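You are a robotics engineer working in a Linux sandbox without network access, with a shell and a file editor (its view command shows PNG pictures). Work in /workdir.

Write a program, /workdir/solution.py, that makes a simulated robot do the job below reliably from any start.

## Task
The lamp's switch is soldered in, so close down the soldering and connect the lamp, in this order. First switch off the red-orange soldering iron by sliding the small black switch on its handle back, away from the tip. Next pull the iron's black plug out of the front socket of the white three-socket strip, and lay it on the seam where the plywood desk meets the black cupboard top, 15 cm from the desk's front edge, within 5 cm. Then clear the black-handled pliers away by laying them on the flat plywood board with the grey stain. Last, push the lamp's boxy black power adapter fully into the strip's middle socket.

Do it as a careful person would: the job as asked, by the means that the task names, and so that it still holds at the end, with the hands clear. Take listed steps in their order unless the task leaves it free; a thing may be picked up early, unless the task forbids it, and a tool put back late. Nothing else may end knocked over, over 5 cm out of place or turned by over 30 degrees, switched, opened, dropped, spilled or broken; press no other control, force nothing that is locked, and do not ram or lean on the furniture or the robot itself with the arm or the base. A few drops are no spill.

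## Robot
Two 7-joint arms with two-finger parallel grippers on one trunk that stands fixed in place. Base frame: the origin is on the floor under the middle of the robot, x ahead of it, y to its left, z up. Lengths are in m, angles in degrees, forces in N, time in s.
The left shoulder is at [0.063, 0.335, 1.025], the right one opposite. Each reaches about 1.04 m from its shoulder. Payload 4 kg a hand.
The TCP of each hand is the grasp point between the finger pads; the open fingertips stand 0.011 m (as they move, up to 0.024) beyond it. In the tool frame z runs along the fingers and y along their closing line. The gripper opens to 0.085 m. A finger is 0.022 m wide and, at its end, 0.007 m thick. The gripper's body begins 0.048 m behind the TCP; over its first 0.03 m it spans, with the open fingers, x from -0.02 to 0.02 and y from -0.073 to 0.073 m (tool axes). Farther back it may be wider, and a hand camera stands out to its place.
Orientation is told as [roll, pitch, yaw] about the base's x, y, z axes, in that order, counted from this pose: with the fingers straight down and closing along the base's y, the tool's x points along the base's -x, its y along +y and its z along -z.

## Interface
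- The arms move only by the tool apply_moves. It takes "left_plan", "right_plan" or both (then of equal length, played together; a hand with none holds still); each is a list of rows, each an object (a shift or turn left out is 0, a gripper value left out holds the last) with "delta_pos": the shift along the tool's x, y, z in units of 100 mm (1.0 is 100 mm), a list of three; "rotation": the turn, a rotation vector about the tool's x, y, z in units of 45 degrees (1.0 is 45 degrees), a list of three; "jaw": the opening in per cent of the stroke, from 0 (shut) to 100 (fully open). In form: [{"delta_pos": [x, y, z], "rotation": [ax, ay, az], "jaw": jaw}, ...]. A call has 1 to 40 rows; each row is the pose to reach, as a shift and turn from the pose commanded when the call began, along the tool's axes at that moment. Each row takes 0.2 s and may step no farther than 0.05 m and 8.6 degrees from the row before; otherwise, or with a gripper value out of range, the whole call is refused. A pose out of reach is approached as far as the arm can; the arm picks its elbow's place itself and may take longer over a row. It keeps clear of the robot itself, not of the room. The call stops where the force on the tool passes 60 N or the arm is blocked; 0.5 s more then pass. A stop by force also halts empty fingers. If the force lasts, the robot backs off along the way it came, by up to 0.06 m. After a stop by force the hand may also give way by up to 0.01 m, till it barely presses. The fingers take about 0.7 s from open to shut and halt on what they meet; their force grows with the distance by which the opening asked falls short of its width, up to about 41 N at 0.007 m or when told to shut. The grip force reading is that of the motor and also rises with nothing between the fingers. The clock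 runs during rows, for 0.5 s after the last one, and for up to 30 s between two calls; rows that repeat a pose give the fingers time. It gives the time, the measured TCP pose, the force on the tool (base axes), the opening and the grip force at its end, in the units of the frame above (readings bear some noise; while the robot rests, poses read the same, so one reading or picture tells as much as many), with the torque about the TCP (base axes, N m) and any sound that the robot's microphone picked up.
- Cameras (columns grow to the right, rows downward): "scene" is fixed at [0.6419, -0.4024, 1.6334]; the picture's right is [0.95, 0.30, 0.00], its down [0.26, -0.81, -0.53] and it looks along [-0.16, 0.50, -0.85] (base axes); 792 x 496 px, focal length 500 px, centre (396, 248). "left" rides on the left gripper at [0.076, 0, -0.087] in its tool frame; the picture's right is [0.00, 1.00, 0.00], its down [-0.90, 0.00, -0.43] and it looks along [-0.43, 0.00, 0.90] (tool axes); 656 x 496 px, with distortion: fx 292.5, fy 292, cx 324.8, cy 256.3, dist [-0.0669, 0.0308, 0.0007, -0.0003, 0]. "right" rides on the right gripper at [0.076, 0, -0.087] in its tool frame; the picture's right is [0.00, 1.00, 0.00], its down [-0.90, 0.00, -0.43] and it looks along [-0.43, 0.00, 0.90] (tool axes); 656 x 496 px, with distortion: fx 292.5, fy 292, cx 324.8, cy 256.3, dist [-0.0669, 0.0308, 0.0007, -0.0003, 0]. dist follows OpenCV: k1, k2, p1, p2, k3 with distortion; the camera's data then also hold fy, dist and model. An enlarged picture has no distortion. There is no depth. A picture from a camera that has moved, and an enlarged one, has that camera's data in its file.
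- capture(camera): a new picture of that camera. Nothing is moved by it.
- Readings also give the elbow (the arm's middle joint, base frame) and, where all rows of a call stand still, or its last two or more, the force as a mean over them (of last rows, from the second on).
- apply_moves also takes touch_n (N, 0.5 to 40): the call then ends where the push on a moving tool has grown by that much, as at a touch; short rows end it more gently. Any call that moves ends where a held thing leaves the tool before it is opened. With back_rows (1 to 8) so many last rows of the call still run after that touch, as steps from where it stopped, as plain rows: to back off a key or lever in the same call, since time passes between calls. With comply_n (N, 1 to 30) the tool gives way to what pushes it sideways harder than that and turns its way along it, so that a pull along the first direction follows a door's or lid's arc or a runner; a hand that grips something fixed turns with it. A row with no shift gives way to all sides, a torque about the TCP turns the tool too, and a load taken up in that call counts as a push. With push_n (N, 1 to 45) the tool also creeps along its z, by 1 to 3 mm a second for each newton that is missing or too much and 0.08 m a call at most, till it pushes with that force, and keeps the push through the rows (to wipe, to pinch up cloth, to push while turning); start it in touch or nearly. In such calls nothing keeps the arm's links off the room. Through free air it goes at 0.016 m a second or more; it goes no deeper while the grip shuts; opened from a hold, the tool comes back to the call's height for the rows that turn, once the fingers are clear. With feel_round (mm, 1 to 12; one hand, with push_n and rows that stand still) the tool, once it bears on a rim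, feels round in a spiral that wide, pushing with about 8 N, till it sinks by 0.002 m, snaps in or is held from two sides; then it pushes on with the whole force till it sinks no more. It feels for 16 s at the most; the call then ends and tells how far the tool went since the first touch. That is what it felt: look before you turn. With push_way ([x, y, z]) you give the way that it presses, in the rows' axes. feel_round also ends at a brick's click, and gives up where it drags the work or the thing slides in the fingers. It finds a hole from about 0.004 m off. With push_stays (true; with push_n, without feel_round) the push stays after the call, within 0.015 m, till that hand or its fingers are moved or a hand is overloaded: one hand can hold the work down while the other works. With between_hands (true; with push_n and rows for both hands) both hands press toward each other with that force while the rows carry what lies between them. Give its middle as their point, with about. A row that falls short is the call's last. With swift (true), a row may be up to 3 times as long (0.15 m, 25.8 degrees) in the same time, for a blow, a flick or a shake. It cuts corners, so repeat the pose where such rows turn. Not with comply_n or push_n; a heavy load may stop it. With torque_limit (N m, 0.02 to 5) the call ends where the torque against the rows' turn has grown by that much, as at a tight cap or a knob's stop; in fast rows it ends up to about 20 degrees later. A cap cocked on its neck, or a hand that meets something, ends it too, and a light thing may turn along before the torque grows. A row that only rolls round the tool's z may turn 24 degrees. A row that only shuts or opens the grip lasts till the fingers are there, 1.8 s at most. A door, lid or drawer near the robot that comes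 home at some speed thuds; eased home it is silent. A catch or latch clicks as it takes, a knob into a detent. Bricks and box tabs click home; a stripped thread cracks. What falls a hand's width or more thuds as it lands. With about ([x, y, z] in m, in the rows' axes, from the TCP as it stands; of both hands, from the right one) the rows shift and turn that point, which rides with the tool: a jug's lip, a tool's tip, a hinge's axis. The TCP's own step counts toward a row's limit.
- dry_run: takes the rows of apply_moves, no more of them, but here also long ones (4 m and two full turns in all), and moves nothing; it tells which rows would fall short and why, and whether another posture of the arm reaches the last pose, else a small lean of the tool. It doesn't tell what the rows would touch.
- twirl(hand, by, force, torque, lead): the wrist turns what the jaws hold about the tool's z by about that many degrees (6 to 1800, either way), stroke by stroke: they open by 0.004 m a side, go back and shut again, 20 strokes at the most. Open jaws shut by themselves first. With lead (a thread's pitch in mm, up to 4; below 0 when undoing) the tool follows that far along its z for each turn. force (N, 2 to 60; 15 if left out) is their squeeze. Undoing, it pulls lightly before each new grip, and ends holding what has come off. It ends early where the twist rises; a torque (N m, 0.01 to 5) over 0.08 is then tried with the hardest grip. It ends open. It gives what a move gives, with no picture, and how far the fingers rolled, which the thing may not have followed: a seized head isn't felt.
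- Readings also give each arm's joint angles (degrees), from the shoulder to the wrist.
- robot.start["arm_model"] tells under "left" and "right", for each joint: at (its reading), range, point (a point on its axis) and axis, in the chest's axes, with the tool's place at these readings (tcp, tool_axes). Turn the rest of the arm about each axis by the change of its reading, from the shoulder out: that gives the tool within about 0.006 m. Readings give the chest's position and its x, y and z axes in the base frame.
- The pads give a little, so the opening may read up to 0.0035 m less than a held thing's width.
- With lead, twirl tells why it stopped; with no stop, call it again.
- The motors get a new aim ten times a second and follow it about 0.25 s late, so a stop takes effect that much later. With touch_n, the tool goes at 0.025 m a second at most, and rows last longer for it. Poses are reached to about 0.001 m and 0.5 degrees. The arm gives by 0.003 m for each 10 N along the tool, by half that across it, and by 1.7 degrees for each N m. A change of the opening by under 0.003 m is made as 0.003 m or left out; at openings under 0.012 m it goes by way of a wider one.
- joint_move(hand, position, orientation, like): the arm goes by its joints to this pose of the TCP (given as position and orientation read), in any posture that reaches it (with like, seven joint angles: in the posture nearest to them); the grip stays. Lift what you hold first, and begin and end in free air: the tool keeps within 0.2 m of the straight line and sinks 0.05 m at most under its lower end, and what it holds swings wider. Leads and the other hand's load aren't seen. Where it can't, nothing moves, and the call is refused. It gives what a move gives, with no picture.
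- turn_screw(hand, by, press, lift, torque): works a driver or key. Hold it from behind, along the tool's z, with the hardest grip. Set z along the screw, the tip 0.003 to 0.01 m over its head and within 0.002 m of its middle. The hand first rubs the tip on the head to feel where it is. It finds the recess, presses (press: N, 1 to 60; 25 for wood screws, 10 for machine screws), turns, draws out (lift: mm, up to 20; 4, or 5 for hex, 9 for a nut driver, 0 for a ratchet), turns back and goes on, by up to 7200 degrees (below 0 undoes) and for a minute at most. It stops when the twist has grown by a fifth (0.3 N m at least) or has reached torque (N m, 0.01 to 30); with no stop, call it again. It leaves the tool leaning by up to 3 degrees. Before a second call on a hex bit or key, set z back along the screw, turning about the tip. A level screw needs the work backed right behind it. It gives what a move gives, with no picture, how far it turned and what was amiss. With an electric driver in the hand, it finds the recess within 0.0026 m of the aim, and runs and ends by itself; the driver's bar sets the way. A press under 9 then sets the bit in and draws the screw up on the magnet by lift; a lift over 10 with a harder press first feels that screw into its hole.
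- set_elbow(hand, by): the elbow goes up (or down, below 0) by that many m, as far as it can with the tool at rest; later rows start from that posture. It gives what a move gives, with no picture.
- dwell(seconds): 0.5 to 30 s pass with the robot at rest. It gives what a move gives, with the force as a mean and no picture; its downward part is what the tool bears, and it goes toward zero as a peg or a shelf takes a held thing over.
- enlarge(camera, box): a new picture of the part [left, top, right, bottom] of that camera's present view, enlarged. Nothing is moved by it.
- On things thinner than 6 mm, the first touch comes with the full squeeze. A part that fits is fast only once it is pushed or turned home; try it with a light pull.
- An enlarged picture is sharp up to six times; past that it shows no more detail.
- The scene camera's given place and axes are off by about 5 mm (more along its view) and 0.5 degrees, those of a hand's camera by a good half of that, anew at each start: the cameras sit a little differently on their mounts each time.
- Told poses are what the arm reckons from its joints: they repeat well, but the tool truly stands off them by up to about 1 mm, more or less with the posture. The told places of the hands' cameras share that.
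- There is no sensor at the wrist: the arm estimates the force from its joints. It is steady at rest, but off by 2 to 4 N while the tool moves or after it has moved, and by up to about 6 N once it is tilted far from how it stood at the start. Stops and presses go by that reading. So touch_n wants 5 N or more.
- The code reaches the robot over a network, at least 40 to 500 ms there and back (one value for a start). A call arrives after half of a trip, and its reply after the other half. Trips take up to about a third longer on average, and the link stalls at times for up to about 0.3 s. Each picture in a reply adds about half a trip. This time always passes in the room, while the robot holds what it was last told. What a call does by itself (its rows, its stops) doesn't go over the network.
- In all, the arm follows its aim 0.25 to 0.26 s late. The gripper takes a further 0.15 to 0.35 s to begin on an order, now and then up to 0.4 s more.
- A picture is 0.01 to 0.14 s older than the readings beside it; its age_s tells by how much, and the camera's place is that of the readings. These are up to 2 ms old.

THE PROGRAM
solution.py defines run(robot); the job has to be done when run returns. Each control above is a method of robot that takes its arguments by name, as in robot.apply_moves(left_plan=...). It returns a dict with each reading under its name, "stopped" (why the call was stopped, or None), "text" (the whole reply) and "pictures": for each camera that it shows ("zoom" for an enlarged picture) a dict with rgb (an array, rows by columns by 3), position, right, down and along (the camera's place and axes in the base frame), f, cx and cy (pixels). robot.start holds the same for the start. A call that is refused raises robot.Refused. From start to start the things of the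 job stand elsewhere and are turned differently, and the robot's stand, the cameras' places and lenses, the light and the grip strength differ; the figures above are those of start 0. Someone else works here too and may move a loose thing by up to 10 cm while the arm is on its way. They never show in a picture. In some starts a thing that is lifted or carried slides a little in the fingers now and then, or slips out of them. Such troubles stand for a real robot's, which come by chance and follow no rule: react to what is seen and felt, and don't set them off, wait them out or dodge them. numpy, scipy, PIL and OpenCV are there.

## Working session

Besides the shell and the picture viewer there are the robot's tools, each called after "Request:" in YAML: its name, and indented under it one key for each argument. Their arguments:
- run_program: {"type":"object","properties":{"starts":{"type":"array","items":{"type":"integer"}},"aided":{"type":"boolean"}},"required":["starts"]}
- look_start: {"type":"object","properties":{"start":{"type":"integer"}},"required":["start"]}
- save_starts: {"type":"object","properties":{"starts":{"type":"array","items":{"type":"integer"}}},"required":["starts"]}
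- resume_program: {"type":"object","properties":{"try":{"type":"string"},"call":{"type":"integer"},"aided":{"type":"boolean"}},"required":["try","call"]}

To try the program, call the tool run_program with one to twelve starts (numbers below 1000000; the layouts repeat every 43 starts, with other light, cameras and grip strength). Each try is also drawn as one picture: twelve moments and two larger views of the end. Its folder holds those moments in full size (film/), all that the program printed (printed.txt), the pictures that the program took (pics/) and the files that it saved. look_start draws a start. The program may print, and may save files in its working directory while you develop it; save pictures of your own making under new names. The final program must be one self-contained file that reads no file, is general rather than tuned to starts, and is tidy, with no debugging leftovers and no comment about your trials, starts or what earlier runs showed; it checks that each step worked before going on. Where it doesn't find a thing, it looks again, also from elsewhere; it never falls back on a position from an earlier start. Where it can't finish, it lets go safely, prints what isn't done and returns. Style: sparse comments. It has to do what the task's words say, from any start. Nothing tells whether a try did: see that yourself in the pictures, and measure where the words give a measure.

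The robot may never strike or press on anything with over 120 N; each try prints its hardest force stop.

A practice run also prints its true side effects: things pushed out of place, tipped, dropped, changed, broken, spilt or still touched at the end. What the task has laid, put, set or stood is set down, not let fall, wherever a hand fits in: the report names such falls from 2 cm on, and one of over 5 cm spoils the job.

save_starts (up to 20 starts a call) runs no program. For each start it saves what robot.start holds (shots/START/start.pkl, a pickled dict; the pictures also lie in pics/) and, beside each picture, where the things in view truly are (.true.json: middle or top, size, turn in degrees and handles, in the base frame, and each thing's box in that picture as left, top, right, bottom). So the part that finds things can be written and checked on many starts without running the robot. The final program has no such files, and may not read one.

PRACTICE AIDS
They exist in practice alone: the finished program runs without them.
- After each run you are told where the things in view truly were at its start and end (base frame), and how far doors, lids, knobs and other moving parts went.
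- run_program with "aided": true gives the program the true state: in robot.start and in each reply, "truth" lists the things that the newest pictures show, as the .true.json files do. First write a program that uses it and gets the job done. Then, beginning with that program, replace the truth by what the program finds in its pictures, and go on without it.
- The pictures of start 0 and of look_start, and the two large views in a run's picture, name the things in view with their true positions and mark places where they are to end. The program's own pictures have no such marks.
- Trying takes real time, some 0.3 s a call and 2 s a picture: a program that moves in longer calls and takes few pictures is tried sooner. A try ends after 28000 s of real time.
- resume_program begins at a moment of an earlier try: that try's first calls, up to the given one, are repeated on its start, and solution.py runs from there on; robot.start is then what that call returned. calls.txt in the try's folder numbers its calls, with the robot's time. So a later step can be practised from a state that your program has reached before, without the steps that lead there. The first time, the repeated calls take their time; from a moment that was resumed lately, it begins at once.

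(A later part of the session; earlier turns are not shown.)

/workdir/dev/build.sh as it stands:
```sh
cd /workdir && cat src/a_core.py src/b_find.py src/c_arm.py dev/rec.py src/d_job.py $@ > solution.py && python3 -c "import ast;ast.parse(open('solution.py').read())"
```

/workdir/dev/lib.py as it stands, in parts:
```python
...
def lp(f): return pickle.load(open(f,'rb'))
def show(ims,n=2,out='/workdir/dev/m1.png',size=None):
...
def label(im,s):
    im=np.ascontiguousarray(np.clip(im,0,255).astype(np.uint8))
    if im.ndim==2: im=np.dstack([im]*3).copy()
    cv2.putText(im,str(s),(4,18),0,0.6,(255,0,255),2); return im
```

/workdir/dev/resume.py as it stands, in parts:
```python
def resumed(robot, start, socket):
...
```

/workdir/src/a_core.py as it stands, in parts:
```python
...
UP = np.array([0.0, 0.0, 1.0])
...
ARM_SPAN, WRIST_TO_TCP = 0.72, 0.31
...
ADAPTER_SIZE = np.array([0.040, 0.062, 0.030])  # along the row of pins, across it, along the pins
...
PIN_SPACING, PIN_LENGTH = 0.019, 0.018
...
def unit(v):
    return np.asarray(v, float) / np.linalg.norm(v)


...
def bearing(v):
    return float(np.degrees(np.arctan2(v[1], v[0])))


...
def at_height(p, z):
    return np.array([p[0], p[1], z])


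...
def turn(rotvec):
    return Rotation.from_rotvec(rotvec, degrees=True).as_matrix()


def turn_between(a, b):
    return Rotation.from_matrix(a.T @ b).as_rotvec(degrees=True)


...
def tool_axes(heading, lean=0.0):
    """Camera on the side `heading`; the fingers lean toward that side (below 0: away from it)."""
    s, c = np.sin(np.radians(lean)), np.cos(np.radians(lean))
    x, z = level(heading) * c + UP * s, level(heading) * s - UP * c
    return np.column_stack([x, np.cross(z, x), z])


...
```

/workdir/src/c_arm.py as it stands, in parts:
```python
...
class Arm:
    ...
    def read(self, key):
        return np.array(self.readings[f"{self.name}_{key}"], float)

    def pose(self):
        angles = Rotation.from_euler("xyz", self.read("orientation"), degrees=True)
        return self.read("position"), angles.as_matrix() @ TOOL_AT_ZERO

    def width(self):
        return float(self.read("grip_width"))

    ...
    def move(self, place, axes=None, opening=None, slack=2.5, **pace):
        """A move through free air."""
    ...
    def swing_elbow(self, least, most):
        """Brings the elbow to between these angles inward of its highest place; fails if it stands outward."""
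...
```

```bash
cd /workdir && cat src/d_job.py
```

```text
# ---------------------------------------------------------------- the job

FINDERS = {"iron": (find_iron, 0.07), "strip": (find_strip, 0.15), "seam": (find_seam, 0.2),
           "pliers": (find_pliers, 0.11), "board": (find_board, 0.14), "adapter": (find_adapter, 0.055)}


class Job:
    def __init__(self, robot):
        readings = dict(robot.start, lenses=robot.start["pictures"])
        self.left, self.right = (Arm(robot, name, readings) for name in ("left", "right"))
        self.desk, self.socket, self.plug_place, self.plug_is_loose, self.seen = None, None, None, False, {}

    def overview(self, arm, distances=(0.46, 0.66)):
        for x in distances:
            arm.travel(np.array([x, 0.2 * arm.side, 1.12]), tool_axes(0, 12), STROKE)
            yield arm.picture()

    def spot(self, name, view):
        found = FINDERS[name][0](view, self.desk)
        if found:
            self.seen[name] = found
        return found

    def search(self, name):
        """Looks over the whole desk with both hands' cameras, then with the scene camera."""
        arms = (self.right, self.left) if name in ("pliers", "board") else (self.left, self.right)
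        for arm in arms:
            arm.park()
        for arm in arms:
            found = any(self.spot(name, view) for view in self.overview(arm, (0.56, 0.68, 0.4)))
            arm.park()
            if found:
                return self.seen[name]
        if not self.spot(name, View(self.left.call("capture", camera="scene")["pictures"]["scene"])):
            raise Missed(f"the {name} can't be seen")
        return self.seen[name]

    def recall(self, name):
        """The last sighting of a thing; it is used once, so that a second attempt looks anew."""
        if name not in self.seen:
            self.search(name)
        return self.seen.pop(name)

    def locate(self, arm, name):
        """A close look at a thing, following it if it is no longer where it was."""
        for _ in range(4):
            expected = self.recall(name).place
            arm.look_at(expected)
            found = self.spot(name, arm.zoom(expected, FINDERS[name][1]))
            if found and flat_distance(found.place, expected) < 0.015:
                return found
            self.seen.pop(name, None)
            self.spot(name, arm.picture())
        raise Missed(f"the {name} can't be made out")

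    def survey(self):
        for arm in (self.right, self.left):
            arm.make_ready()
        views = {arm: list(self.overview(arm)) for arm in (self.right, self.left)}
        self.right.park()
        self.desk = np.mean([desk_height(*pair) for pair in views.values()])
        for name in FINDERS:
            arm = self.right if name in ("pliers", "board") else self.left
            any(self.spot(name, view) for view in views[arm])

    def measure_socket(self):
        """Sights the middle socket from several sides, which also fixes the desk's height and the left camera."""
        socket, sightings = self.recall("strip"), []
        for distance, heading, tilt in ((0.26, 0, 0), (0.18, 40, 8), (0.2, 100, 12), (0.26, 160, 16), (0.16, 175, 36)):
            self.left.look_at(socket.place, distance, bearing(socket.along) + heading, tilt)
            view = self.left.zoom(socket.place, 0.055)
            marks = socket_marks(view, socket)
            if marks is not None:
                sightings.append((view, marks))
                socket, self.left.mount = fit_socket(sightings, socket)
        if len(sightings) < 3:
            raise Missed("the middle socket can't be made out")
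        self.socket, self.desk = socket, socket.place[2] - STRIP_HEIGHT
        self.plug_place = socket.place - SOCKET_PITCH * socket.along + UP * PLUG_SIZE[2]
        self.left.move(self.left.place + 0.1 * UP)

    # -- the iron's switch

    def switch_off(self):
        iron = self.locate(self.left, "iron")
        if iron.set_back > SLIDER_OFF:
            return
        holder, pusher = (self.left, self.right) if iron.back[1] > 0 else (self.right, self.left)
        pusher.park()
        axes = tool_axes(bearing(iron.back), -35)
        place = at_height(iron.place + 0.04 * iron.back, self.desk + 0.028)
        holder.travel(place - 0.07 * axes[:, 2], axes, 0.055)
        holder.swing_elbow(6, 18)
        if holder.touch(place, 8, 0.025):
            raise Missed("the hand met something above the iron")
        holder.close_on(0.022, 0.038)
        for force in (14, 26, 40, None):
            pusher.look_at(iron.slider, 0.24, wrap(bearing(iron.back) - 90, 180))
            iron = self.spot("iron", pusher.zoom(iron.slider + 0.03 * iron.back, 0.06))
            if not iron or iron.set_back > SLIDER_OFF or force is None:
                break
            self.push_slider(pusher, iron, force)
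        pusher.park()
        holder.let_go(0.02)
        if self.locate(self.left, "iron").set_back < SLIDER_OFF:
            raise Missed("the iron's switch is still on")

    def push_slider(self, arm, iron, force):
        axes = tool_axes(wrap(bearing(iron.back) - 90, 180))
        over = iron.slider + UP * (tip_length(0) + 0.002)
        arm.travel(over + 0.05 * UP, axes, 0.0)
        arm.move(over + 0.008 * UP)
        if arm.touch(over - 0.006 * UP, 5, 0.006):
            start = at_height(over - 0.02 * iron.back, arm.pose()[0][2] - 0.0025)
            arm.move(over + 0.008 * UP)
            arm.move(start + 0.008 * UP)
            if not arm.touch(start, 6):
                arm.trim(start)
                arm.touch(arm.place + (0.021 + force / 4000) * iron.back, force, 0.008)
                arm.move(arm.place - 0.008 * iron.back)
        arm.move(arm.place + 0.06 * UP)

    # -- the iron's plug

    def locate_plug(self):
        for _ in range(3):
            expected = self.plug_place
            expected = at_height(expected, self.desk + 0.042)
            self.left.look_at(expected, 0.26)
            plug = find_plug(self.left.zoom(expected, 0.14), self.desk, expected)
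            self.plug_place = plug.place if plug else (expected + self.seen["seam"].place) / 2
            if plug and flat_distance(plug.place, expected) < 0.02:
                return plug
        raise Missed("the iron's plug can't be made out")

    def unplug(self):
        goal = (self.seen.get("seam") or self.search("seam")).place
        plug, front = self.locate_plug(), self.socket.place - SOCKET_PITCH * self.socket.along
        if flat_distance(plug.place, front) < 0.006:
            if not self.plug_is_loose:
                self.loosen_plug(front)
            self.lay_plug(front + 0.01 * UP, bearing(self.socket.along) + 90, goal)
        elif flat_distance(plug.place, goal) > 0.04:
            self.lay_plug(at_height(plug.place, self.desk + 0.012), plug.angle, goal)
        else:
            return
        if flat_distance(self.locate_plug().place, goal) > 0.04:
            raise Missed("the plug doesn't lie on the seam")

    def loosen_plug(self, front):
        """Upright, the stretched arm is too weak for the pull; a grip on two corners lets the hand lean outward."""
        arm, heading = self.left, bearing(self.socket.along) + bearing(PLUG_SIZE)
        axes = tool_axes(heading, 35)
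        place = front + 0.002 * UP - 0.006 * level(heading) - lowest_corner(axes, 0.053)
        arm.travel(place + 0.06 * UP, axes, 0.07)
        arm.touch(place, 7, 0.025)
        arm.close_on(0.034, 0.06)
        seated = arm.pose()[0]
        if not arm.pull_up(0.009):
            raise Missed("the plug didn't come loose")
        self.plug_is_loose = True
        arm.play(at_height(arm.place + seated - arm.pose()[0], arm.place[2]))
        arm.touch(arm.place + (seated[2] + 0.011 - arm.pose()[0][2]) * UP, 6)
        arm.picture()
        arm.let_go()

    def lay_plug(self, tips, heading, goal):
        """Takes the plug by its flat sides, with the fingertips at `tips`, and sets it down on the seam."""
        arm, axes = self.left, tool_axes(90 + wrap(heading - 90, 180))
        place = tips - lowest_corner(axes, PLUG_SIZE[1])
        arm.travel(place + 0.05 * UP, axes, 0.06)
        arm.picture()
        arm.touch(place, 7, 0.02)
        arm.close_on(0.022, 0.05)
        if not arm.pull_up(0.009):
            self.plug_is_loose = False
            raise Missed("the plug didn't come out")
        arm.move(place + 0.022 * UP, speed=0.04)
        self.plug_place = (tips + goal) / 2
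        axes = tool_axes(bearing(self.socket.along) + 90)
        arm.move(at_height(goal - 0.005 * self.socket.along, arm.place[2]), axes, speed=0.08)
        arm.picture()
        self.plug_place = goal
        arm.touch(goal + 0.003 * UP - lowest_corner(axes, PLUG_SIZE[1]), 5, 0.015)
        arm.let_go()

    # -- the pliers

    def pliers_on(self, board):
        self.right.look_at(board.place)
        view = self.right.zoom(board.place, 0.16)
        board, pliers = find_board(view, self.desk) or board, find_pliers(view, board.place[2])
        return pliers and np.all(abs((pliers.place - board.place) @ turn(UP * board.angle))[:2] < [0.035, 0.025])

    def clear_pliers(self):
        arm = self.right
        self.left.park()
        board = self.locate(arm, "board")
        pliers = self.locate(arm, "pliers")
        facing = bearing(board.place - arm.shoulder)
        slant = 11 + pliers.spread / 2
        side, laid = min(((side, board.angle + half) for side in (1, -1) for half in (0, 180)),
                         key=lambda c: abs(wrap(c[1] - c[0] * slant - facing)))
        half_axes = turn(UP * (pliers.heading - side * pliers.spread / 2))
        spot = pliers.pivot + half_axes @ [-0.066, side * 0.0194, 0]
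        axes = tool_axes(pliers.heading - side * slant, 26)
        place = spot - lowest_corner(axes, 0.03) - 0.01 * level(pliers.heading - side * slant)
        arm.travel(place + 0.06 * UP, axes, 0.036)
        arm.picture()
        arm.touch(place + 0.008 * UP, 6, 0.025)
        arm.touch(place - 0.008 * UP, 5, 0.008)
        arm.play(arm.place + 0.001 * UP)
        held = arm.pose()[0] - pliers.place
        arm.close_on(0.012, 0.024)
        arm.move(arm.place + 0.04 * UP, speed=0.06)
        arm.picture()
        swing = turn(UP * wrap(laid - pliers.heading))
        place = board.place + swing @ held
        arm.move(at_height(place, arm.place[2]), swing @ axes, speed=0.12)
        arm.picture()
        arm.touch(place - 0.006 * UP, 5)
        arm.let_go(0.016)
        if not self.pliers_on(board):
            raise Missed("the pliers don't lie on the board")
        arm.park()

    # -- the lamp's adapter

    def plug_in(self):
        if not self.adapter_is_started():
            self.start_adapter()
            if not self.adapter_is_started():
                raise Missed("the adapter doesn't stand in the socket")
        self.press_adapter()

    def adapter_is_started(self):
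        self.left.look_at(self.socket.place, 0.26)
        return adapter_stands_in(self.left.zoom(self.socket.place, 0.07), self.socket)

    def start_adapter(self):
        arm = self.left
        adapter = self.locate(arm, "adapter")
        axes = tool_axes(bearing(adapter.axes[:, 2]) + 180, -32)
        place = adapter.place - 0.025 * axes[:, 2]
        arm.travel(place - 0.03 * axes[:, 2] + 0.05 * UP, axes, 0.082)
        arm.picture()
        if arm.touch(place - 0.01 * axes[:, 2] + 0.015 * UP, 8, 0.025) or arm.touch(place, 8, 0.025):
            raise Missed("the hand met something above the adapter")
        arm.close_on(0.056, 0.067)
        arm.snapped = False
        arm.move(arm.place + 0.075 * UP, speed=0.06)
        upright, axes = tool_axes(bearing(self.socket.along)), tool_axes(bearing(self.socket.along), 90 - 32)
        centre = self.socket.place + UP * (ADAPTER_SIZE[2] / 2 + PIN_LENGTH)
        place = centre - 0.025 * axes[:, 2]
        arm.travel(at_height(place, arm.place[2]), axes, speed=0.06, spin=25)
        arm.move(place + 0.025 * UP, speed=0.05)
        held = held_adapter_centre(arm.zoom(centre + 0.025 * UP, 0.045), centre + 0.025 * UP, upright)
        _log('NOTE held', None if held is None else ((held - centre - 0.025 * UP) * 1000).round(1))
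        if held is not None:
            place = arm.place + centre - held
        arm.move(place + 0.008 * UP, speed=0.05)
        arm.touch(place - 0.012 * UP, 7, 0.006)
        _log('touch depth', place[2] - arm.pose()[0][2])
        arm.call("apply_moves", left_plan=[{}] * 3, push_n=15, feel_round=9, push_way=(-UP @ arm.axes).tolist())
        arm.place, arm.axes = arm.pose()
        arm.zoom(centre, 0.04)
        _log('feel depth', place[2] - arm.pose()[0][2])
        if arm.place[2] > place[2] - 0.005:
            raise Missed("the pins didn't find their holes")
        arm.let_go(0.02)

    def press_adapter(self):
        """Presses on the adapter's back, keeping the fingertips over its middle while the arm bends."""
        arm, axes = self.left, tool_axes(bearing(self.socket.place - self.left.shoulder), 25)
        top = self.socket.place + UP * ADAPTER_SIZE[2]
        place = top - lowest_corner(axes, 0.0)
        arm.travel(place + 0.04 * UP, axes, 0.0)
        arm.move(place + 0.02 * UP)
        arm.trim(place + 0.02 * UP)
        unloaded = arm.read("force")[2]
        arm.touch(arm.place - 0.024 * UP, 6, 0.015)
        for _ in range(20):
            force, gap = arm.read("force")[2] - unloaded, arm.fingertip()[2] - top[2]
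            if force > (30 if arm.snapped else 48):
                break
            if arm.play(arm.place - 0.003 * UP + (top - arm.fingertip()) * [1, 1, 0]):
                break
        _log('gap', gap, force, arm.snapped)
        arm.move(place + 0.04 * UP, speed=0.06)
        if abs(gap) > (0.004 if arm.snapped else 0.001):
            raise Missed("the adapter isn't fully in")
        if not self.adapter_is_started():
            raise Missed("the adapter doesn't stand in the socket")

    def attempt(self, step):
        for _ in range(4):
            try:
                return step()
            except (Missed, self.left.robot.Refused) as error:
                reason = str(error)
                _log('MISSED', reason)
                for arm in (self.right, self.left):
                    with suppress(Missed, arm.robot.Refused):
                        arm.withdraw()
        raise Failed(reason)


def run(robot):
    job = Job(robot)
    steps = [(job.survey, "looking over the desk"),
             (job.measure_socket, "finding the middle socket"),
             (job.switch_off, "switching off the soldering iron"),
             (job.unplug, "pulling its plug and laying it on the seam"),
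             (job.clear_pliers, "laying the pliers on the board"),
             (job.plug_in, "plugging the lamp's adapter into the middle socket")]
    for number, (step, _) in enumerate(steps):
        _TAG[0] = step.__name__
        _log('==', step.__name__)
        try:
            job.attempt(step)
        except Failed as error:
            print(f"Stopped, as {error}. Not done: " + "; ".join(words for _, words in steps[number:]) + ".")
            return
    job.left.park()
```

```bash
cd /workdir && sed -n '/== plug_in/,$p' runs/023_start3/log.txt | cut -c1-330; cat dev/torq.py dev/sm.py dev/lib.py dev/resume.py
```

```text
== plug_in
    apply_moves left [0.7346, 0.3599, 0.9418] [0.1, 7.9, 179.8] F [0.0, -1.2, -0.7] w 0.0853 j [15, 55, 51, 50, -43, 81, 22] el [0.4, 0.25, 1.26] 
    PIC v024_plug_in_leftz [('on plug', [0.655, 0.288, 0.771], -179.0, 1), (' pliers', [0.756, 0.12, 0.774], -8.0, 0), (' offcut', [0.78, 0.12, 0.759], -90.0, 0), ('adapter', [0.566, 0.325, 0.77], -58.0, 90)]
    apply_moves left [0.5149, 0.3169, 0.9731] [0.1, 8.0, 179.8] F [-0.3, -0.3, -1.3] w 0.0853 j [44, 27, 62, 100, -29, 61, 27] el [0.21, 0.2, 1.4] 
    PIC v025_plug_in_leftz [('on plug', [0.655, 0.288, 0.771], -179.0, 1), (' pliers', [0.756, 0.12, 0.774], -8.0, 0), (' offcut', [0.78, 0.12, 0.759], -90.0, 0), ('adapter', [0.566, 0.325, 0.77], -58.0, 90), ('ng iron', [0.521, 0.06, 0.766], -97.0, 1)]
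    apply_moves left [0.5904, 0.2948, 0.8658] [0.2, -31.8, 130.3] F [0.3, -2.8, -1.9] w 0.0823 j [30, 64, 44, 52, -15, 95, 53] el [0.39, 0.15, 1.21] 
    PIC v026_plug_in_left [('on plug', [0.655, 0.288, 0.771], -179.0, 1), (' pliers', [0.756, 0.12, 0.774], -8.0, 0), (' offcut', [0.78, 0.12, 0.759], -90.0, 0), ('adapter', [0.566, 0.325, 0.77], -58.0, 90), ('ng iron', [0.521, 0.06, 0.766], -97.0, 1)]
    apply_moves left [0.5836, 0.3024, 0.8136] [0.2, -31.9, 130.4] F [0.0, -2.6, -0.4] w 0.0823 j [30, 66, 43, 58, -15, 88, 52] el [0.4, 0.14, 1.19] 
    apply_moves left [0.5798, 0.3066, 0.79] [0.2, -31.9, 130.4] F [0.2, -1.4, -0.5] w 0.0823 j [30, 68, 44, 60, -17, 86, 53] el [0.4, 0.14, 1.18] 
    apply_moves left [0.5799, 0.3067, 0.7902] [0.2, -31.9, 130.4] F [0.0, -1.6, -0.5] w 0.0624 j [30, 68, 44, 60, -17, 86, 53] el [0.4, 0.14, 1.18] 
    apply_moves left [0.58, 0.3076, 0.8652] [0.2, -31.8, 130.4] F [0.0, -1.8, -2.4] w 0.0624 j [30, 62, 44, 57, -13, 93, 54] el [0.39, 0.15, 1.22] 
    apply_moves left [0.776, 0.3595, 0.865] [0.1, 58.0, -179.9] F [0.6, 1.4, 0.5] w 0.0619 j [-35, 62, -51, 104, -29, -40, 63] el [0.36, 0.54, 1.23] 
    apply_moves left [0.7759, 0.359, 0.8501] [0.0, 57.9, 180.0] F [1.0, 1.3, 0.2] w 0.0619 j [-35, 64, -52, 104, -28, -42, 63] el [0.36, 0.55, 1.21] 
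    PIC v027_plug_in_leftz [('on plug', [0.655, 0.288, 0.771], -179.0, 1), (' pliers', [0.756, 0.12, 0.774], -8.0, 0), (' offcut', [0.78, 0.12, 0.759], -90.0, 0), ('adapter', [0.796, 0.358, 0.825], 0.0, 4)]
NOTE held [ 1.2  0.  -2.4]
    apply_moves left [0.7745, 0.3591, 0.8355] [0.0, 57.9, -180.0] F [0.7, 0.8, 0.8] w 0.0619 j [-35, 66, -51, 104, -26, -43, 62] el [0.37, 0.55, 1.2] 
    apply_moves left [0.7755, 0.3599, 0.823] [-0.3, 58.7, 179.9] F [1.2, 1.6, 1.4] w 0.0619 j [-35, 68, -51, 104, -22, -45, 61] el [0.38, 0.56, 1.19] stopped in row 17 (left hand): TOUCH; the commanded pose now lies on the row's line, as far along as the tool got
touch depth 0.005434436086620753
    apply_moves left [0.7755, 0.3596, 0.8165] [-0.2, 59.6, -179.9] F [1.6, 1.4, 0.6] w 0.0619 j [-34, 69, -50, 104, -20, -46, 59] el [0.38, 0.56, 1.18] stopped in row 3 (left hand): it sank and bears again, or is held from two sides; the commanded pose is now the measured one
    PIC v028_plug_in_leftz [('on plug', [0.655, 0.288, 0.771], -179.0, 1), (' pliers', [0.756, 0.12, 0.774], -8.0, 0), (' offcut', [0.78, 0.12, 0.759], -90.0, 0), ('adapter', [0.796, 0.36, 0.792], 0.0, 2)]
feel depth 0.011934436086620703
    apply_moves left [0.7755, 0.3596, 0.8165] [-0.2, 59.6, -179.9] F [1.2, 1.0, 0.0] w 0.0819 j [-34, 69, -50, 104, -20, -46, 59] el [0.38, 0.56, 1.18] 
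    apply_moves left [0.7544, 0.3599, 0.8337] [-0.2, 59.6, -179.9] F [0.9, 0.6, -0.1] w 0.0819 j [-36, 66, -51, 109, -21, -48, 58] el [0.37, 0.56, 1.2] 
    apply_moves left [0.7539, 0.3595, 0.9042] [-0.2, 59.6, -179.9] F [0.7, 0.3, -0.8] w 0.0819 j [-37, 56, -53, 109, -30, -41, 61] el [0.33, 0.54, 1.26] 
    apply_moves left [0.7542, 0.3588, 0.9077] [-0.2, 59.6, -179.9] F [0.3, 0.4, -0.6] w 0.0819 j [-37, 56, -53, 109, -31, -41, 61] el [0.33, 0.54, 1.27] stops so far: 1 ~ stopped in row 2 (left hand): the arm was blocked (upper arm on something outside); the commanded pose is now the measured one
    joint_move left [0.4999, 0.3001, 1.1] [0.2, 12.0, -180.0] F [0.3, -0.7, -2.3] w 0.0819 j [47, 11, 54, 89, -11, 72, 7] el [0.12, 0.27, 1.44] stops so far: 1
    apply_moves left [0.4999, 0.3, 1.1001] [-0.3, 12.1, 179.9] F [0.4, -0.6, -2.3] w 0.0848 j [48, 11, 54, 90, -10, 72, 6] el [0.12, 0.27, 1.44] stops so far: 1
    apply_moves left [0.7345, 0.3606, 0.9429] [-0.2, 8.0, 179.9] F [-1.4, 0.2, 0.0] w 0.0848 j [12, 53, 42, 50, -35, 79, 19] el [0.39, 0.26, 1.27] stops so far: 1
    PIC v029_plug_in_leftz [('on plug', [0.655, 0.288, 0.771], -179.0, 1), (' pliers', [0.756, 0.12, 0.774], -8.0, 0), (' offcut', [0.78, 0.12, 0.759], -90.0, 0), ('adapter', [0.796, 0.36, 0.792], 0.0, 2)]
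    apply_moves left [0.7964, 0.3613, 0.8767] [0.1, 25.0, -178.0] F [-0.2, 0.3, -1.1] w 0.0 j [15, 54, 40, 67, -45, 47, 28] el [0.39, 0.25, 1.27] stops so far: 1
    apply_moves left [0.7958, 0.3614, 0.8565] [0.1, 25.0, -178.0] F [0.9, 0.1, -0.5] w 0.0 j [15, 55, 38, 68, -46, 45, 29] el [0.4, 0.25, 1.26] stops so far: 1
    apply_moves left [0.7966, 0.3601, 0.8564] [0.1, 25.0, -178.0] F [0.4, 0.1, -0.3] w 0.0 j [15, 55, 38, 68, -46, 45, 29] el [0.4, 0.25, 1.26] stops so far: 1
    apply_moves left [0.7966, 0.3602, 0.8566] [0.1, 25.0, -178.0] F [0.4, 0.1, -0.3] w 0.0 j [15, 55, 38, 68, -46, 45, 29] el [0.4, 0.25, 1.26] stops so far: 1
    apply_moves left [0.7958, 0.3603, 0.8555] [0.1, 25.0, -178.0] F [0.5, -0.5, -0.1] w 0.0 j [15, 55, 38, 68, -46, 44, 29] el [0.4, 0.25, 1.26] stops so far: 1
    apply_moves left [0.7962, 0.3599, 0.8428] [0.1, 24.9, -178.0] F [0.8, 0.4, 0.5] w 0.0 j [15, 56, 37, 68, -46, 43, 29] el [0.4, 0.25, 1.26] stops so far: 1 ~ stopped in row 8 (left hand): TOUCH; the commanded pose now lies on the row's line, as far along as the tool got
    apply_moves left [0.7961, 0.3599, 0.8428] [0.1, 25.2, -178.0] F [1.8, 0.3, 3.0] w 0.0 j [15, 56, 37, 69, -47, 42, 30] el [0.4, 0.25, 1.26] stops so far: 1
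    apply_moves left [0.7962, 0.3604, 0.8427] [0.2, 25.3, -178.0] F [-0.1, -0.4, 6.6] w 0.0 j [14, 56, 37, 69, -47, 42, 30] el [0.4, 0.25, 1.26] stops so far: 1
    apply_moves left [0.7961, 0.3604, 0.8427] [0.2, 25.4, -178.0] F [-1.3, -0.1, 10.1] w 0.0 j [14, 56, 37, 69, -47, 42, 30] el [0.4, 0.25, 1.26] stops so far: 1
    apply_moves left [0.7961, 0.3604, 0.8427] [0.2, 25.5, -178.0] F [-3.0, -0.3, 13.6] w 0.0 j [14, 56, 36, 69, -47, 42, 30] el [0.4, 0.25, 1.26] stops so far: 1
    apply_moves left [0.7969, 0.3604, 0.8424] [0.2, 25.7, -177.9] F [-3.4, -0.4, 16.4] w 0.0 j [14, 56, 36, 69, -47, 42, 30] el [0.4, 0.25, 1.26] stops so far: 1
    apply_moves left [0.7968, 0.3602, 0.8423] [-0.1, 26.0, -178.0] F [-2.0, -0.4, 19.3] w 0.0 j [15, 56, 36, 70, -47, 41, 30] el [0.4, 0.25, 1.26] stops so far: 1
    apply_moves left [0.797, 0.3602, 0.8419] [-0.1, 26.3, -178.1] F [-0.3, -0.2, 20.6] w 0.0 j [14, 56, 36, 70, -47, 40, 31] el [0.4, 0.25, 1.26] stops so far: 1
    apply_moves left [0.7967, 0.3601, 0.8413] [-0.1, 26.6, -178.1] F [0.9, -0.3, 22.7] w 0.0 j [15, 56, 36, 71, -47, 40, 31] el [0.4, 0.25, 1.26] stops so far: 1
    apply_moves left [0.7966, 0.3601, 0.8412] [-0.1, 26.9, -178.1] F [1.2, -0.2, 25.9] w 0.0 j [14, 55, 36, 71, -48, 39, 31] el [0.4, 0.25, 1.26] stops so far: 1
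    apply_moves left [0.7938, 0.3595, 0.8369] [0.0, 26.6, -178.1] F [-0.9, -0.3, 24.1] w 0.0 j [14, 56, 35, 72, -48, 39, 32] el [0.4, 0.25, 1.26] heard: snap ~ stops so far: 1
    apply_moves left [0.7934, 0.3595, 0.8366] [0.0, 26.4, -178.1] F [-6.6, -1.5, 28.7] w 0.0 j [14, 56, 35, 71, -48, 39, 31] el [0.4, 0.25, 1.26] stops so far: 1
    apply_moves left [0.7935, 0.3595, 0.8365] [0.1, 26.1, -178.0] F [-13.1, -2.4, 33.8] w 0.0 j [14, 56, 36, 71, -47, 40, 31] el [0.4, 0.25, 1.26] stops so far: 1
gap 0.0003215856591123334 33.9 True
    apply_moves left [0.7964, 0.361, 0.8764] [-0.2, 25.0, -178.1] F [0.3, -0.5, -1.1] w 0.0 j [15, 54, 38, 67, -43, 46, 27] el [0.39, 0.25, 1.27] stops so far: 1
    apply_moves left [0.7345, 0.3609, 0.9432] [-0.1, 8.0, -179.7] F [0.5, -1.0, -1.4] w 0.0848 j [12, 53, 42, 50, -35, 79, 19] el [0.39, 0.26, 1.27] stops so far: 1
    PIC v030_plug_in_leftz [('on plug', [0.655, 0.288, 0.771], -179.0, 1), (' pliers', [0.756, 0.12, 0.774], -8.0, 0), (' offcut', [0.78, 0.12, 0.759], -90.0, 0), ('adapter', [0.795, 0.36, 0.786], 0.0, 0)]
    apply_moves left [0.5002, 0.2998, 1.0994] [0.0, 12.1, -179.9] F [-0.6, -1.2, -0.3] w 0.0848 j [48, 11, 54, 90, -10, 72, 7] el [0.12, 0.27, 1.44] stops so far: 1
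exec(open('/workdir/dev/lib.py').read())
S=lp('/workdir/shots/2/start.pkl'); M=S['arm_model']['left']
P0=np.array(M['point'])+[0,0,1.0246]; A0=np.array(M['axis']); A0/=np.linalg.norm(A0,axis=1)[:,None]; Q0=np.array(M['at']); T0=np.array(M['tcp'])+[0,0,1.0246]; R0=np.array(M['tool_axes']); R0=Rotation.from_matrix(R0).as_matrix()
LIM=np.array(M['range'])
def fk(q):
    R=np.eye(3); t=np.zeros(3); P=[];A=[]
    for i in range(7):
        p=R@P0[i]+t; a=R@A0[i]; P.append(p);A.append(a)
        Ri=turn(a*(q[i]-Q0[i])); R=Ri@R; t=Ri@(t-p)+p
    return np.array(P),np.array(A),R@T0+t,R@R0
def grav(q):
    P,A,T,R=fk(q)
    z=R[:,2]
    coms=[(1,1.1636,P[1]+(P[2]-P[1])*0.47),(2,1.1636,P[2]+(P[3]-P[2])*0.56),(3,0.93,P[3]+(P[4]-P[3])*0.36),(4,0.678,P[4]+(P[5]-P[4])*0.6),(5,0.678,P[5]+z*0.045),(6,0.5,P[5]+z*0.136),(6,1.1,P[5]+z*0.21)]
    tau=np.zeros(7)
    for k,m,c in coms:
        for j in range(k+1): tau[j]+=A[j]@np.cross(c-P[j],[0,0,9.81*m])
    J=np.array([np.cross(A[j],T-P[j]) for j in range(7)])
    return tau,J,P
TM=np.array([39,39,39,39,9,9,9.])
def maxf(q,d=UP):
    tau,J,P=grav(q); g=J@d
    f=np.where(abs(g)>1e-4,(np.sign(g)*TM-tau)/np.where(abs(g)>1e-4,g,1),1e3)
    return f.min(),int(f.argmin())+1
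def ik(place,axes,q0,ey=None):
    def r(q):
        P,A,T,R=fk(q)
        o=[(T-place)*100,turn_between(R,axes)/2,(q-q0)*1e-3]
        if ey is not None:
            n=unit(P[5]-P[1]); e=P[3]-P[1]; e=e-n*(e@n); u=unit(UP-n*n[2]); s=np.cross(n,u)
            o.append([(np.degrees(np.arctan2(e@s,e@u))-ey)/5])
        return np.concatenate(o)
    s=optimize.least_squares(r,np.clip(q0,LIM[:,0]+1,LIM[:,1]-1),bounds=(LIM[:,0],LIM[:,1])); return s.x,s.cost
if __name__=='__main__':
    q=np.array([-157.3, -66.7, -126.9, 53.5, -48.6, 77.9, -71.6])
    tau,J,P=grav(q); print(fk(q)[2],P[3],tau.round(1),maxf(q))
    for F in ([-5.7,.6,17],[-11.3,1.9,19.6],[-18.1,3.6,22]): print((tau+J@F).round(1))
    for pl in ([0.705,0.26,0.806],[0.705,0.36,0.806],[0.655,0.36,0.806]):
      print(pl)
      for hd,ln in ((90,0),(90,20),(90,40),(90,-20),(90,-40),(0,20),(0,35),(0,50),(180,-20),(180,-35),(180,-50)):
        out=[]
        for sw in (-30,0,30,50,70,90):
            q0=np.array([25,55,50,70,-40,70,-hd*0.8])
            q,c=ik(np.array(pl),tool_axes(hd,ln),q0,sw)
            out.append('%5.1f(j%d)'%maxf(q) if c<0.05 else '    -    ')
        print('  ',hd,ln,*out)
# summary of runs: misses, stops, things moved between pictures
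import sys,re,glob,ast,numpy as np
for d in sys.argv[1:]:
    L=open(d+'/log.txt').read().split('\n'); last={}; out=[]; step=''
    for i,l in enumerate(L):
        if l.startswith('=='): step=l[3:]
        elif l.startswith(('MISSED','gap','touch depth','feel depth','NOTE')): out.append(re.sub(r'(\d\.\d{4})\d+',r'\1',l)+f'@{i}')
        elif 'limit' in l or 'blocked' in l or 'left the tool' in l or 'short' in l or 'thud' in l: out.append(f'STOP@{i}({step}): '+l.split('] ')[-1][:90])
        elif 'PIC' in l:
            for n,c,y,t in ast.literal_eval(l[l.index('['):]):
                own={'on plug':'unplug',' pliers':'clear_pliers','adapter':'plug_in'}.get(n)
                if n in last and np.linalg.norm(np.subtract(c,last[n]))>0.012 and (own!=step or not last.get(n+'!')) and c[2]<0.78 and not (own==step and last[n][2]>0.78):
                    out.append(f'MOVED@{i}({step}) {n} {last[n]}->{c} y{y} t{t}')
                last[n]=c
    print(d[5:],' | '.join(out), open(d+'/printed.txt').read()[-300:] if glob.glob(d+'/printed.txt') else '')
import sys,pickle,glob,json,os
src=''.join(open(f).read() for f in sorted(glob.glob('/workdir/src/[ab]_*.py')))
exec(compile(src,'src','exec'),globals())
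def lp(f): return pickle.load(open(f,'rb'))
def show(ims,n=2,out='/workdir/dev/m1.png',size=None):
    t=[]
    for im in ims:
        im=np.asarray(im)
        if im.dtype==bool: im=im*255
        im=np.clip(im,0,255).astype(np.uint8)
        if im.ndim==2: im=np.dstack([im]*3)
        if size: 
            sc=min(size[0]/im.shape[1],size[1]/im.shape[0]); im=cv2.resize(im,None,fx=sc,fy=sc,interpolation=cv2.INTER_AREA if sc<1 else cv2.INTER_LINEAR)
        t.append(im)
    H=max(i.shape[0] for i in t)+3; W=max(i.shape[1] for i in t)+3
    c=np.zeros((H*((len(t)+n-1)//n),W*n,3),np.uint8)
    for k,im in enumerate(t): c[k//n*H:k//n*H+im.shape[0],k%n*W:k%n*W+im.shape[1]]=im
    cv2.imwrite(out,c[:,:,::-1])
def label(im,s):
    im=np.ascontiguousarray(np.clip(im,0,255).astype(np.uint8))
    if im.ndim==2: im=np.dstack([im]*3).copy()
    cv2.putText(im,str(s),(4,18),0,0.6,(255,0,255),2); return im

def resumed(robot, start, socket):
    S = pickle.load(open(f'/workdir/shots/{start}/start.pkl', 'rb'))
    robot.start.setdefault('arm_model', S['arm_model'])
    robot.start['pictures'] = S['pictures']
    job = Job(robot)
    job.desk = 0.75
    job.socket = SimpleNamespace(place=np.array(socket), along=level(0))
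    return job
```

```bash
cd /workdir && for s in 023_start13 023_start12 023_start30; do sed -n '/== plug_in/,$p' runs/$s/log.txt | grep -B3 -A6 "NOTE held" | grep -v PIC| cut -c1-170; echo; done; grep -n "" runs/023_start3/calls.txt | sed -n '95,130p' | cut -c1-140
```

```text
    apply_moves left [0.7731, 0.3112, 0.8655] [-1.0, 58.0, 179.5] F [-1.1, -0.1, -0.1] w 0.0621 j [-19, 53, -33, 105, -26, -38, 43] el [0.38, 0.44, 1.28] 
    apply_moves left [0.773, 0.3115, 0.8501] [-0.2, 58.0, -179.8] F [-2.2, -1.5, 2.2] w 0.0621 j [-19, 56, -34, 105, -24, -40, 42] el [0.38, 0.45, 1.27] 
NOTE held [0.4 0.  0. ]
    apply_moves left [0.7723, 0.3114, 0.8329] [-0.1, 58.0, -179.8] F [-0.5, -1.2, 0.6] w 0.0621 j [-19, 58, -33, 105, -22, -42, 41] el [0.39, 0.45, 1.25] 
    apply_moves left [0.7725, 0.3101, 0.8204] [0.5, 58.3, -179.5] F [0.4, -3.2, 0.4] w 0.0621 j [-19, 60, -33, 105, -20, -43, 40] el [0.4, 0.46, 1.24] stopped in row 15 (
touch depth 0.005437144985633635
    apply_moves left [0.7695, 0.3085, 0.8101] [-3.5, 62.4, 177.1] F [0.5, -1.4, -1.0] w 0.0621 j [-18, 63, -32, 107, -15, -52, 37] el [0.41, 0.45, 1.22] stopped in row 3 
feel depth 0.01573714498563361

    apply_moves left [0.6733, 0.3604, 0.8672] [0.5, 58.0, -179.7] F [-2.5, -1.9, 0.0] w 0.0624 j [25, 50, 44, 126, -154, 54, 139] el [0.35, 0.2, 1.3] 
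    apply_moves left [0.6732, 0.3601, 0.8519] [0.5, 58.0, -179.7] F [-1.8, -1.3, 2.5] w 0.0624 j [25, 52, 43, 126, -155, 56, 139] el [0.37, 0.2, 1.28] 
NOTE held [ 0.8 -0.  -0.4]
    apply_moves left [0.6723, 0.3595, 0.8361] [0.5, 58.0, -179.7] F [-0.7, -0.9, 2.7] w 0.0624 j [24, 55, 42, 126, -157, 58, 140] el [0.38, 0.19, 1.27] 
    apply_moves left [0.673, 0.3595, 0.8214] [0.5, 58.1, -179.7] F [-0.9, -1.2, 3.7] w 0.062 j [24, 57, 42, 126, -159, 60, 140] el [0.39, 0.19, 1.25] stopped in row 17 (l
touch depth 0.006522318064897781
    apply_moves left [0.6711, 0.3595, 0.813] [0.6, 61.3, -179.5] F [-1.2, -2.5, 3.5] w 0.062 j [24, 62, 41, 127, -164, 68, 141] el [0.4, 0.18, 1.22] stopped in row 3 (lef
feel depth 0.014922318064897855

    apply_moves left [0.7225, 0.2591, 0.8666] [0.2, 58.0, 179.9] F [2.0, -1.4, -2.3] w 0.062 j [-139, -57, -128, 114, -154, 42, 122] el [0.32, 0.09, 1.25] 
    apply_moves left [0.7227, 0.259, 0.8516] [0.2, 57.9, 180.0] F [1.5, -1.4, -1.1] w 0.062 j [-139, -59, -128, 114, -156, 43, 121] el [0.33, 0.08, 1.24] 
NOTE held [-0.8 -0.  -2. ]
    apply_moves left [0.7231, 0.2595, 0.8362] [0.2, 57.9, 180.0] F [1.0, -2.4, -1.9] w 0.062 j [-140, -61, -128, 113, -157, 45, 122] el [0.33, 0.08, 1.22] 
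    apply_moves left [0.7239, 0.2596, 0.823] [0.2, 58.4, -179.9] F [2.3, -1.3, 0.6] w 0.062 j [-139, -64, -128, 113, -160, 47, 121] el [0.34, 0.07, 1.2] stopped in row 16
touch depth 0.0064370571340094385
    apply_moves left [0.7237, 0.2593, 0.816] [-0.1, 59.4, 180.0] F [3.6, -1.0, -1.2] w 0.062 j [-138, -67, -127, 114, -162, 48, 120] el [0.34, 0.06, 1.19] stopped in row 
feel depth 0.013437057134009445

95:95 160.7 s set_elbow
96:96 162.6 s apply_moves
97:97 166.2 s apply_moves
98:98 166.3 s enlarge
99:99 169.2 s apply_moves
100:100 169.3 s enlarge
101:101 171.2 s apply_moves
102:102 171.3 s capture
103:103 174.1 s apply_moves
104:104 176.4 s apply_moves
105:105 177.4 s apply_moves
106:106 178.8 s apply_moves
107:107 180.4 s apply_moves
108:108 180.5 s capture
109:109 184.0 s apply_moves
110:110 185.0 s apply_moves
111:111 185.1 s capture
112:112 188.6 s apply_moves
113:113 189.8 s apply_moves
114:114 191.2 s apply_moves
115:115 192.4 s apply_moves
116:116 194.8 s apply_moves
117:117 194.9 s enlarge
118:118 198.9 s apply_moves
119:119 199.8 s apply_moves
120:120 202.6 s apply_moves
121:121 202.7 s enlarge
122:122 204.9 s apply_moves
123:123 205.0 s enlarge
124:124 207.8 s apply_moves
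125:125 207.9 s capture
126:126 210.8 s apply_moves
127:127 212.3 s apply_moves
128:128 214.4 s apply_moves
129:129 216.6 s apply_moves
130:130 222.1 s apply_moves
```

```bash
cd /workdir && cat > dev/ex9.py <<'EOF'
exec(open('/workdir/dev/resume.py').read()) if False else None
def swivel(arm):
    place, axes = arm.pose()
    line = unit(place - WRIST_TO_TCP * axes[:, 2] - arm.shoulder)
    up = unit(UP - line[2] * line)
    return round(bearing([up, arm.side * np.cross(line, up)] @ (arm.read("elbow") - arm.shoulder)))
def run(robot):
    job = resumed(robot, 3, [0.795, 0.36, 0.78]); arm = job.left
    p0, a0 = arm.pose(); arm.load = arm.width()
    axes = tool_axes(0, 58); centre = job.socket.place + UP * (ADAPTER_SIZE[2] / 2 + PIN_LENGTH)
    p1 = at_height(centre - 0.025 * axes[:, 2], p0[2])
    for lo, hi, n in ((50, 62, 1), (38, 50, 3), (50, 62, 3)):
        out = [swivel(arm)]
        for k in range(1, n + 1):
            arm.swing_elbow(lo, hi); out.append(swivel(arm))
            arm.move(p0 + (p1 - p0) * k / n, a0 @ turn(turn_between(a0, axes) * k / n), speed=0.06, spin=25)
            out.append((swivel(arm), np.round(arm.read('joint angles')[4:]).tolist()))
        print(lo, hi, n, out)
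        arm.move(p0, a0, speed=0.06, spin=25)
EOF
sh dev/build.sh dev/resume.py dev/ex9.py
```

```text
(no output)
```

Request:
resume_program:
  try: "023_start3"
  call: 129
  aided: true

```text
start 3: the program ran to its end; ended at 255 s after 14 calls; force stops 0; side effects: adapter is still touched; picture: runs/024_start3/film.png
truly, at the start (base frame, m): soldering iron switch middle [0.518, 0.046, 0.784], slid to 0.007 (shut 0.0, open 0.007); soldering iron plug middle [0.705, 0.36, 0.783], turned 180.0 degrees; flat-nose pliers middle [0.623, -0.199, 0.756], turned -90.0 degrees; plywood offcut middle [0.78, 0.12, 0.759], turned -90.0 degrees; lamp power adapter middle [0.566, 0.325, 0.77], turned -58.0 degrees; socket middle [0.795, 0.36, 0.776], turned 180.0 degrees; soldering iron cord middle [0.626, 0.486, 0.757]; wired switch rocker middle [0.492, -0.129, 0.765], turned to -8.0 degrees (shut -8.0, open 8.0); wired rocker switch middle [0.498, -0.122, 0.759], turned -36.0 degrees; soldering iron middle [0.52, 0.061, 0.766], turned -96.0 degrees; supply return wire middle [0.481, -0.107, 0.737]; lamp return wire middle [0.533, -0.089, 0.754]; switch wire middle [0.535, -0.094, 0.755]; threaded heat-shrink sleeve middle [0.479, -0.125, 0.732], turned 165.0 degrees; threaded heat-shrink sleeve middle [0.559, -0.09, 0.757], turned -147.0 degrees; threaded heat-shrink sleeve middle [0.555, -0.086, 0.753], turned -164.0 degrees
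truly, at the end (base frame, m): soldering iron switch middle [0.52, 0.053, 0.784], slid to -0.0 (shut 0.0, open 0.007); soldering iron plug middle [0.655, 0.288, 0.771], turned -179.0 degrees; flat-nose pliers middle [0.756, 0.12, 0.774], turned -8.0 degrees; plywood offcut middle [0.78, 0.12, 0.759], turned -90.0 degrees; lamp power adapter middle [0.561, 0.329, 0.841], turned 131.0 degrees; socket middle [0.795, 0.36, 0.776], turned 180.0 degrees; soldering iron cord middle [0.62, 0.456, 0.756]; soldering iron middle [0.521, 0.06, 0.766], turned -97.0 degrees; solder wire middle [0.61, 0.066, 0.751]; supply lead middle [0.482, 0.129, 0.654]; heat gun plug middle [0.885, 0.36, 0.783], turned 180.0 degrees; solder spool middle [0.624, 0.007, 0.763], turned -20.0 degrees; pliers handle middle [0.816, 0.105, 0.773], turned to 40.9 degrees (shut 0.0, open 44.0); pine drawer middle [0.698, 0.51, 0.619], slid to 0.0 (shut 0.0, open 0.36); wooden stick middle [0.56, -0.39, 0.752], turned -76.0 degrees; heat gun middle [0.9, 0.132, 0.772], turned -90.0 degrees
truly, parts that move: soldering iron switch slides from 0 (shut) to 7 (open) mm: 7 at the start, -0 to 7 on the way, -0 at the end; wired switch rocker turns from -8 (shut) to 8 (open) degrees: -8 at the start, -8 to -8 on the way, -8 at the end; pliers handle turns from 0 (shut) to 44 (open) degrees: 41 at the start, 40.8 to 41 on the way, 40.9 at the end; spare switch rocker turns from -8 (shut) to 8 (open) degrees: -8 at the start, -8 to -8 on the way, -8 at the end; heat gun switch slides from 0 (shut) to 9 (open) mm: 0 at the start, 0 to 0 on the way, 0 at the end; pine drawer slides from 0 (shut) to 360 (open) mm: 0 at the start, 0 to 0 on the way, 0 at the end
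50 62 1 [38, 56, (44, [-144.0, 47.0, 116.0])]
38 50 3 [55, 47, (41, [-35.0, 65.0, 55.0]), 41, (27, [-64.0, 30.0, 71.0]), 43, (45, [-144.0, 48.0, 114.0])]
50 62 3 [57, 57, (53, [-46.0, 70.0, 62.0]), 53, (41, [-76.0, 41.0, 78.0]), 57, (57, [-142.0, 54.0, 104.0])]
```

```bash
cd /workdir && ls runs/023_start12/*.pkl | xargs -n1 basename | tr '\n' ' ' && cat > dev/v2.py <<'EOF'
exec(open('/workdir/dev/lib.py').read())
ims=[]
for f in sys.argv[2:]:
    ims.append(label(lp(f)['pic']['rgb'],f.split('/')[-2][4:]+' '+os.path.basename(f)[:-4]))
show(ims,int(sys.argv[1]),size=(500,380))
EOF
python3 dev/v2.py 4 $(ls runs/023_start12/v0{12,13,14,15,16,17,18,19,20,21,22,23,24,25,26,27}*.pkl)
```

```text
v000_survey_right.pkl v001_survey_right.pkl v002_survey_left.pkl v003_survey_left.pkl v004_measure_socket_leftz.pkl v005_measure_socket_leftz.pkl v006_measure_socket_leftz.pkl v007_measure_socket_leftz.pkl v008_measure_socket_leftz.pkl v009_switch_off_leftz.pkl v010_switch_off_rightz.pkl v011_switch_off_rightz.pkl v012_switch_off_leftz.pkl v013_unplug_leftz.pkl v014_unplug_left.pkl v015_unplug_left.pkl v016_unplug_left.pkl v017_unplug_leftz.pkl v018_clear_pliers_rightz.pkl v019_clear_pliers_rightz.pkl v020_clear_pliers_right.pkl v021_clear_pliers_right.pkl v022_clear_pliers_right.pkl v023_clear_pliers_rightz.pkl v024_plug_in_leftz.pkl v025_plug_in_leftz.pkl v026_plug_in_left.pkl v027_plug_in_leftz.pkl v028_plug_in_leftz.pkl v029_plug_in_leftz.pkl v030_plug_in_leftz.pkl 
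```

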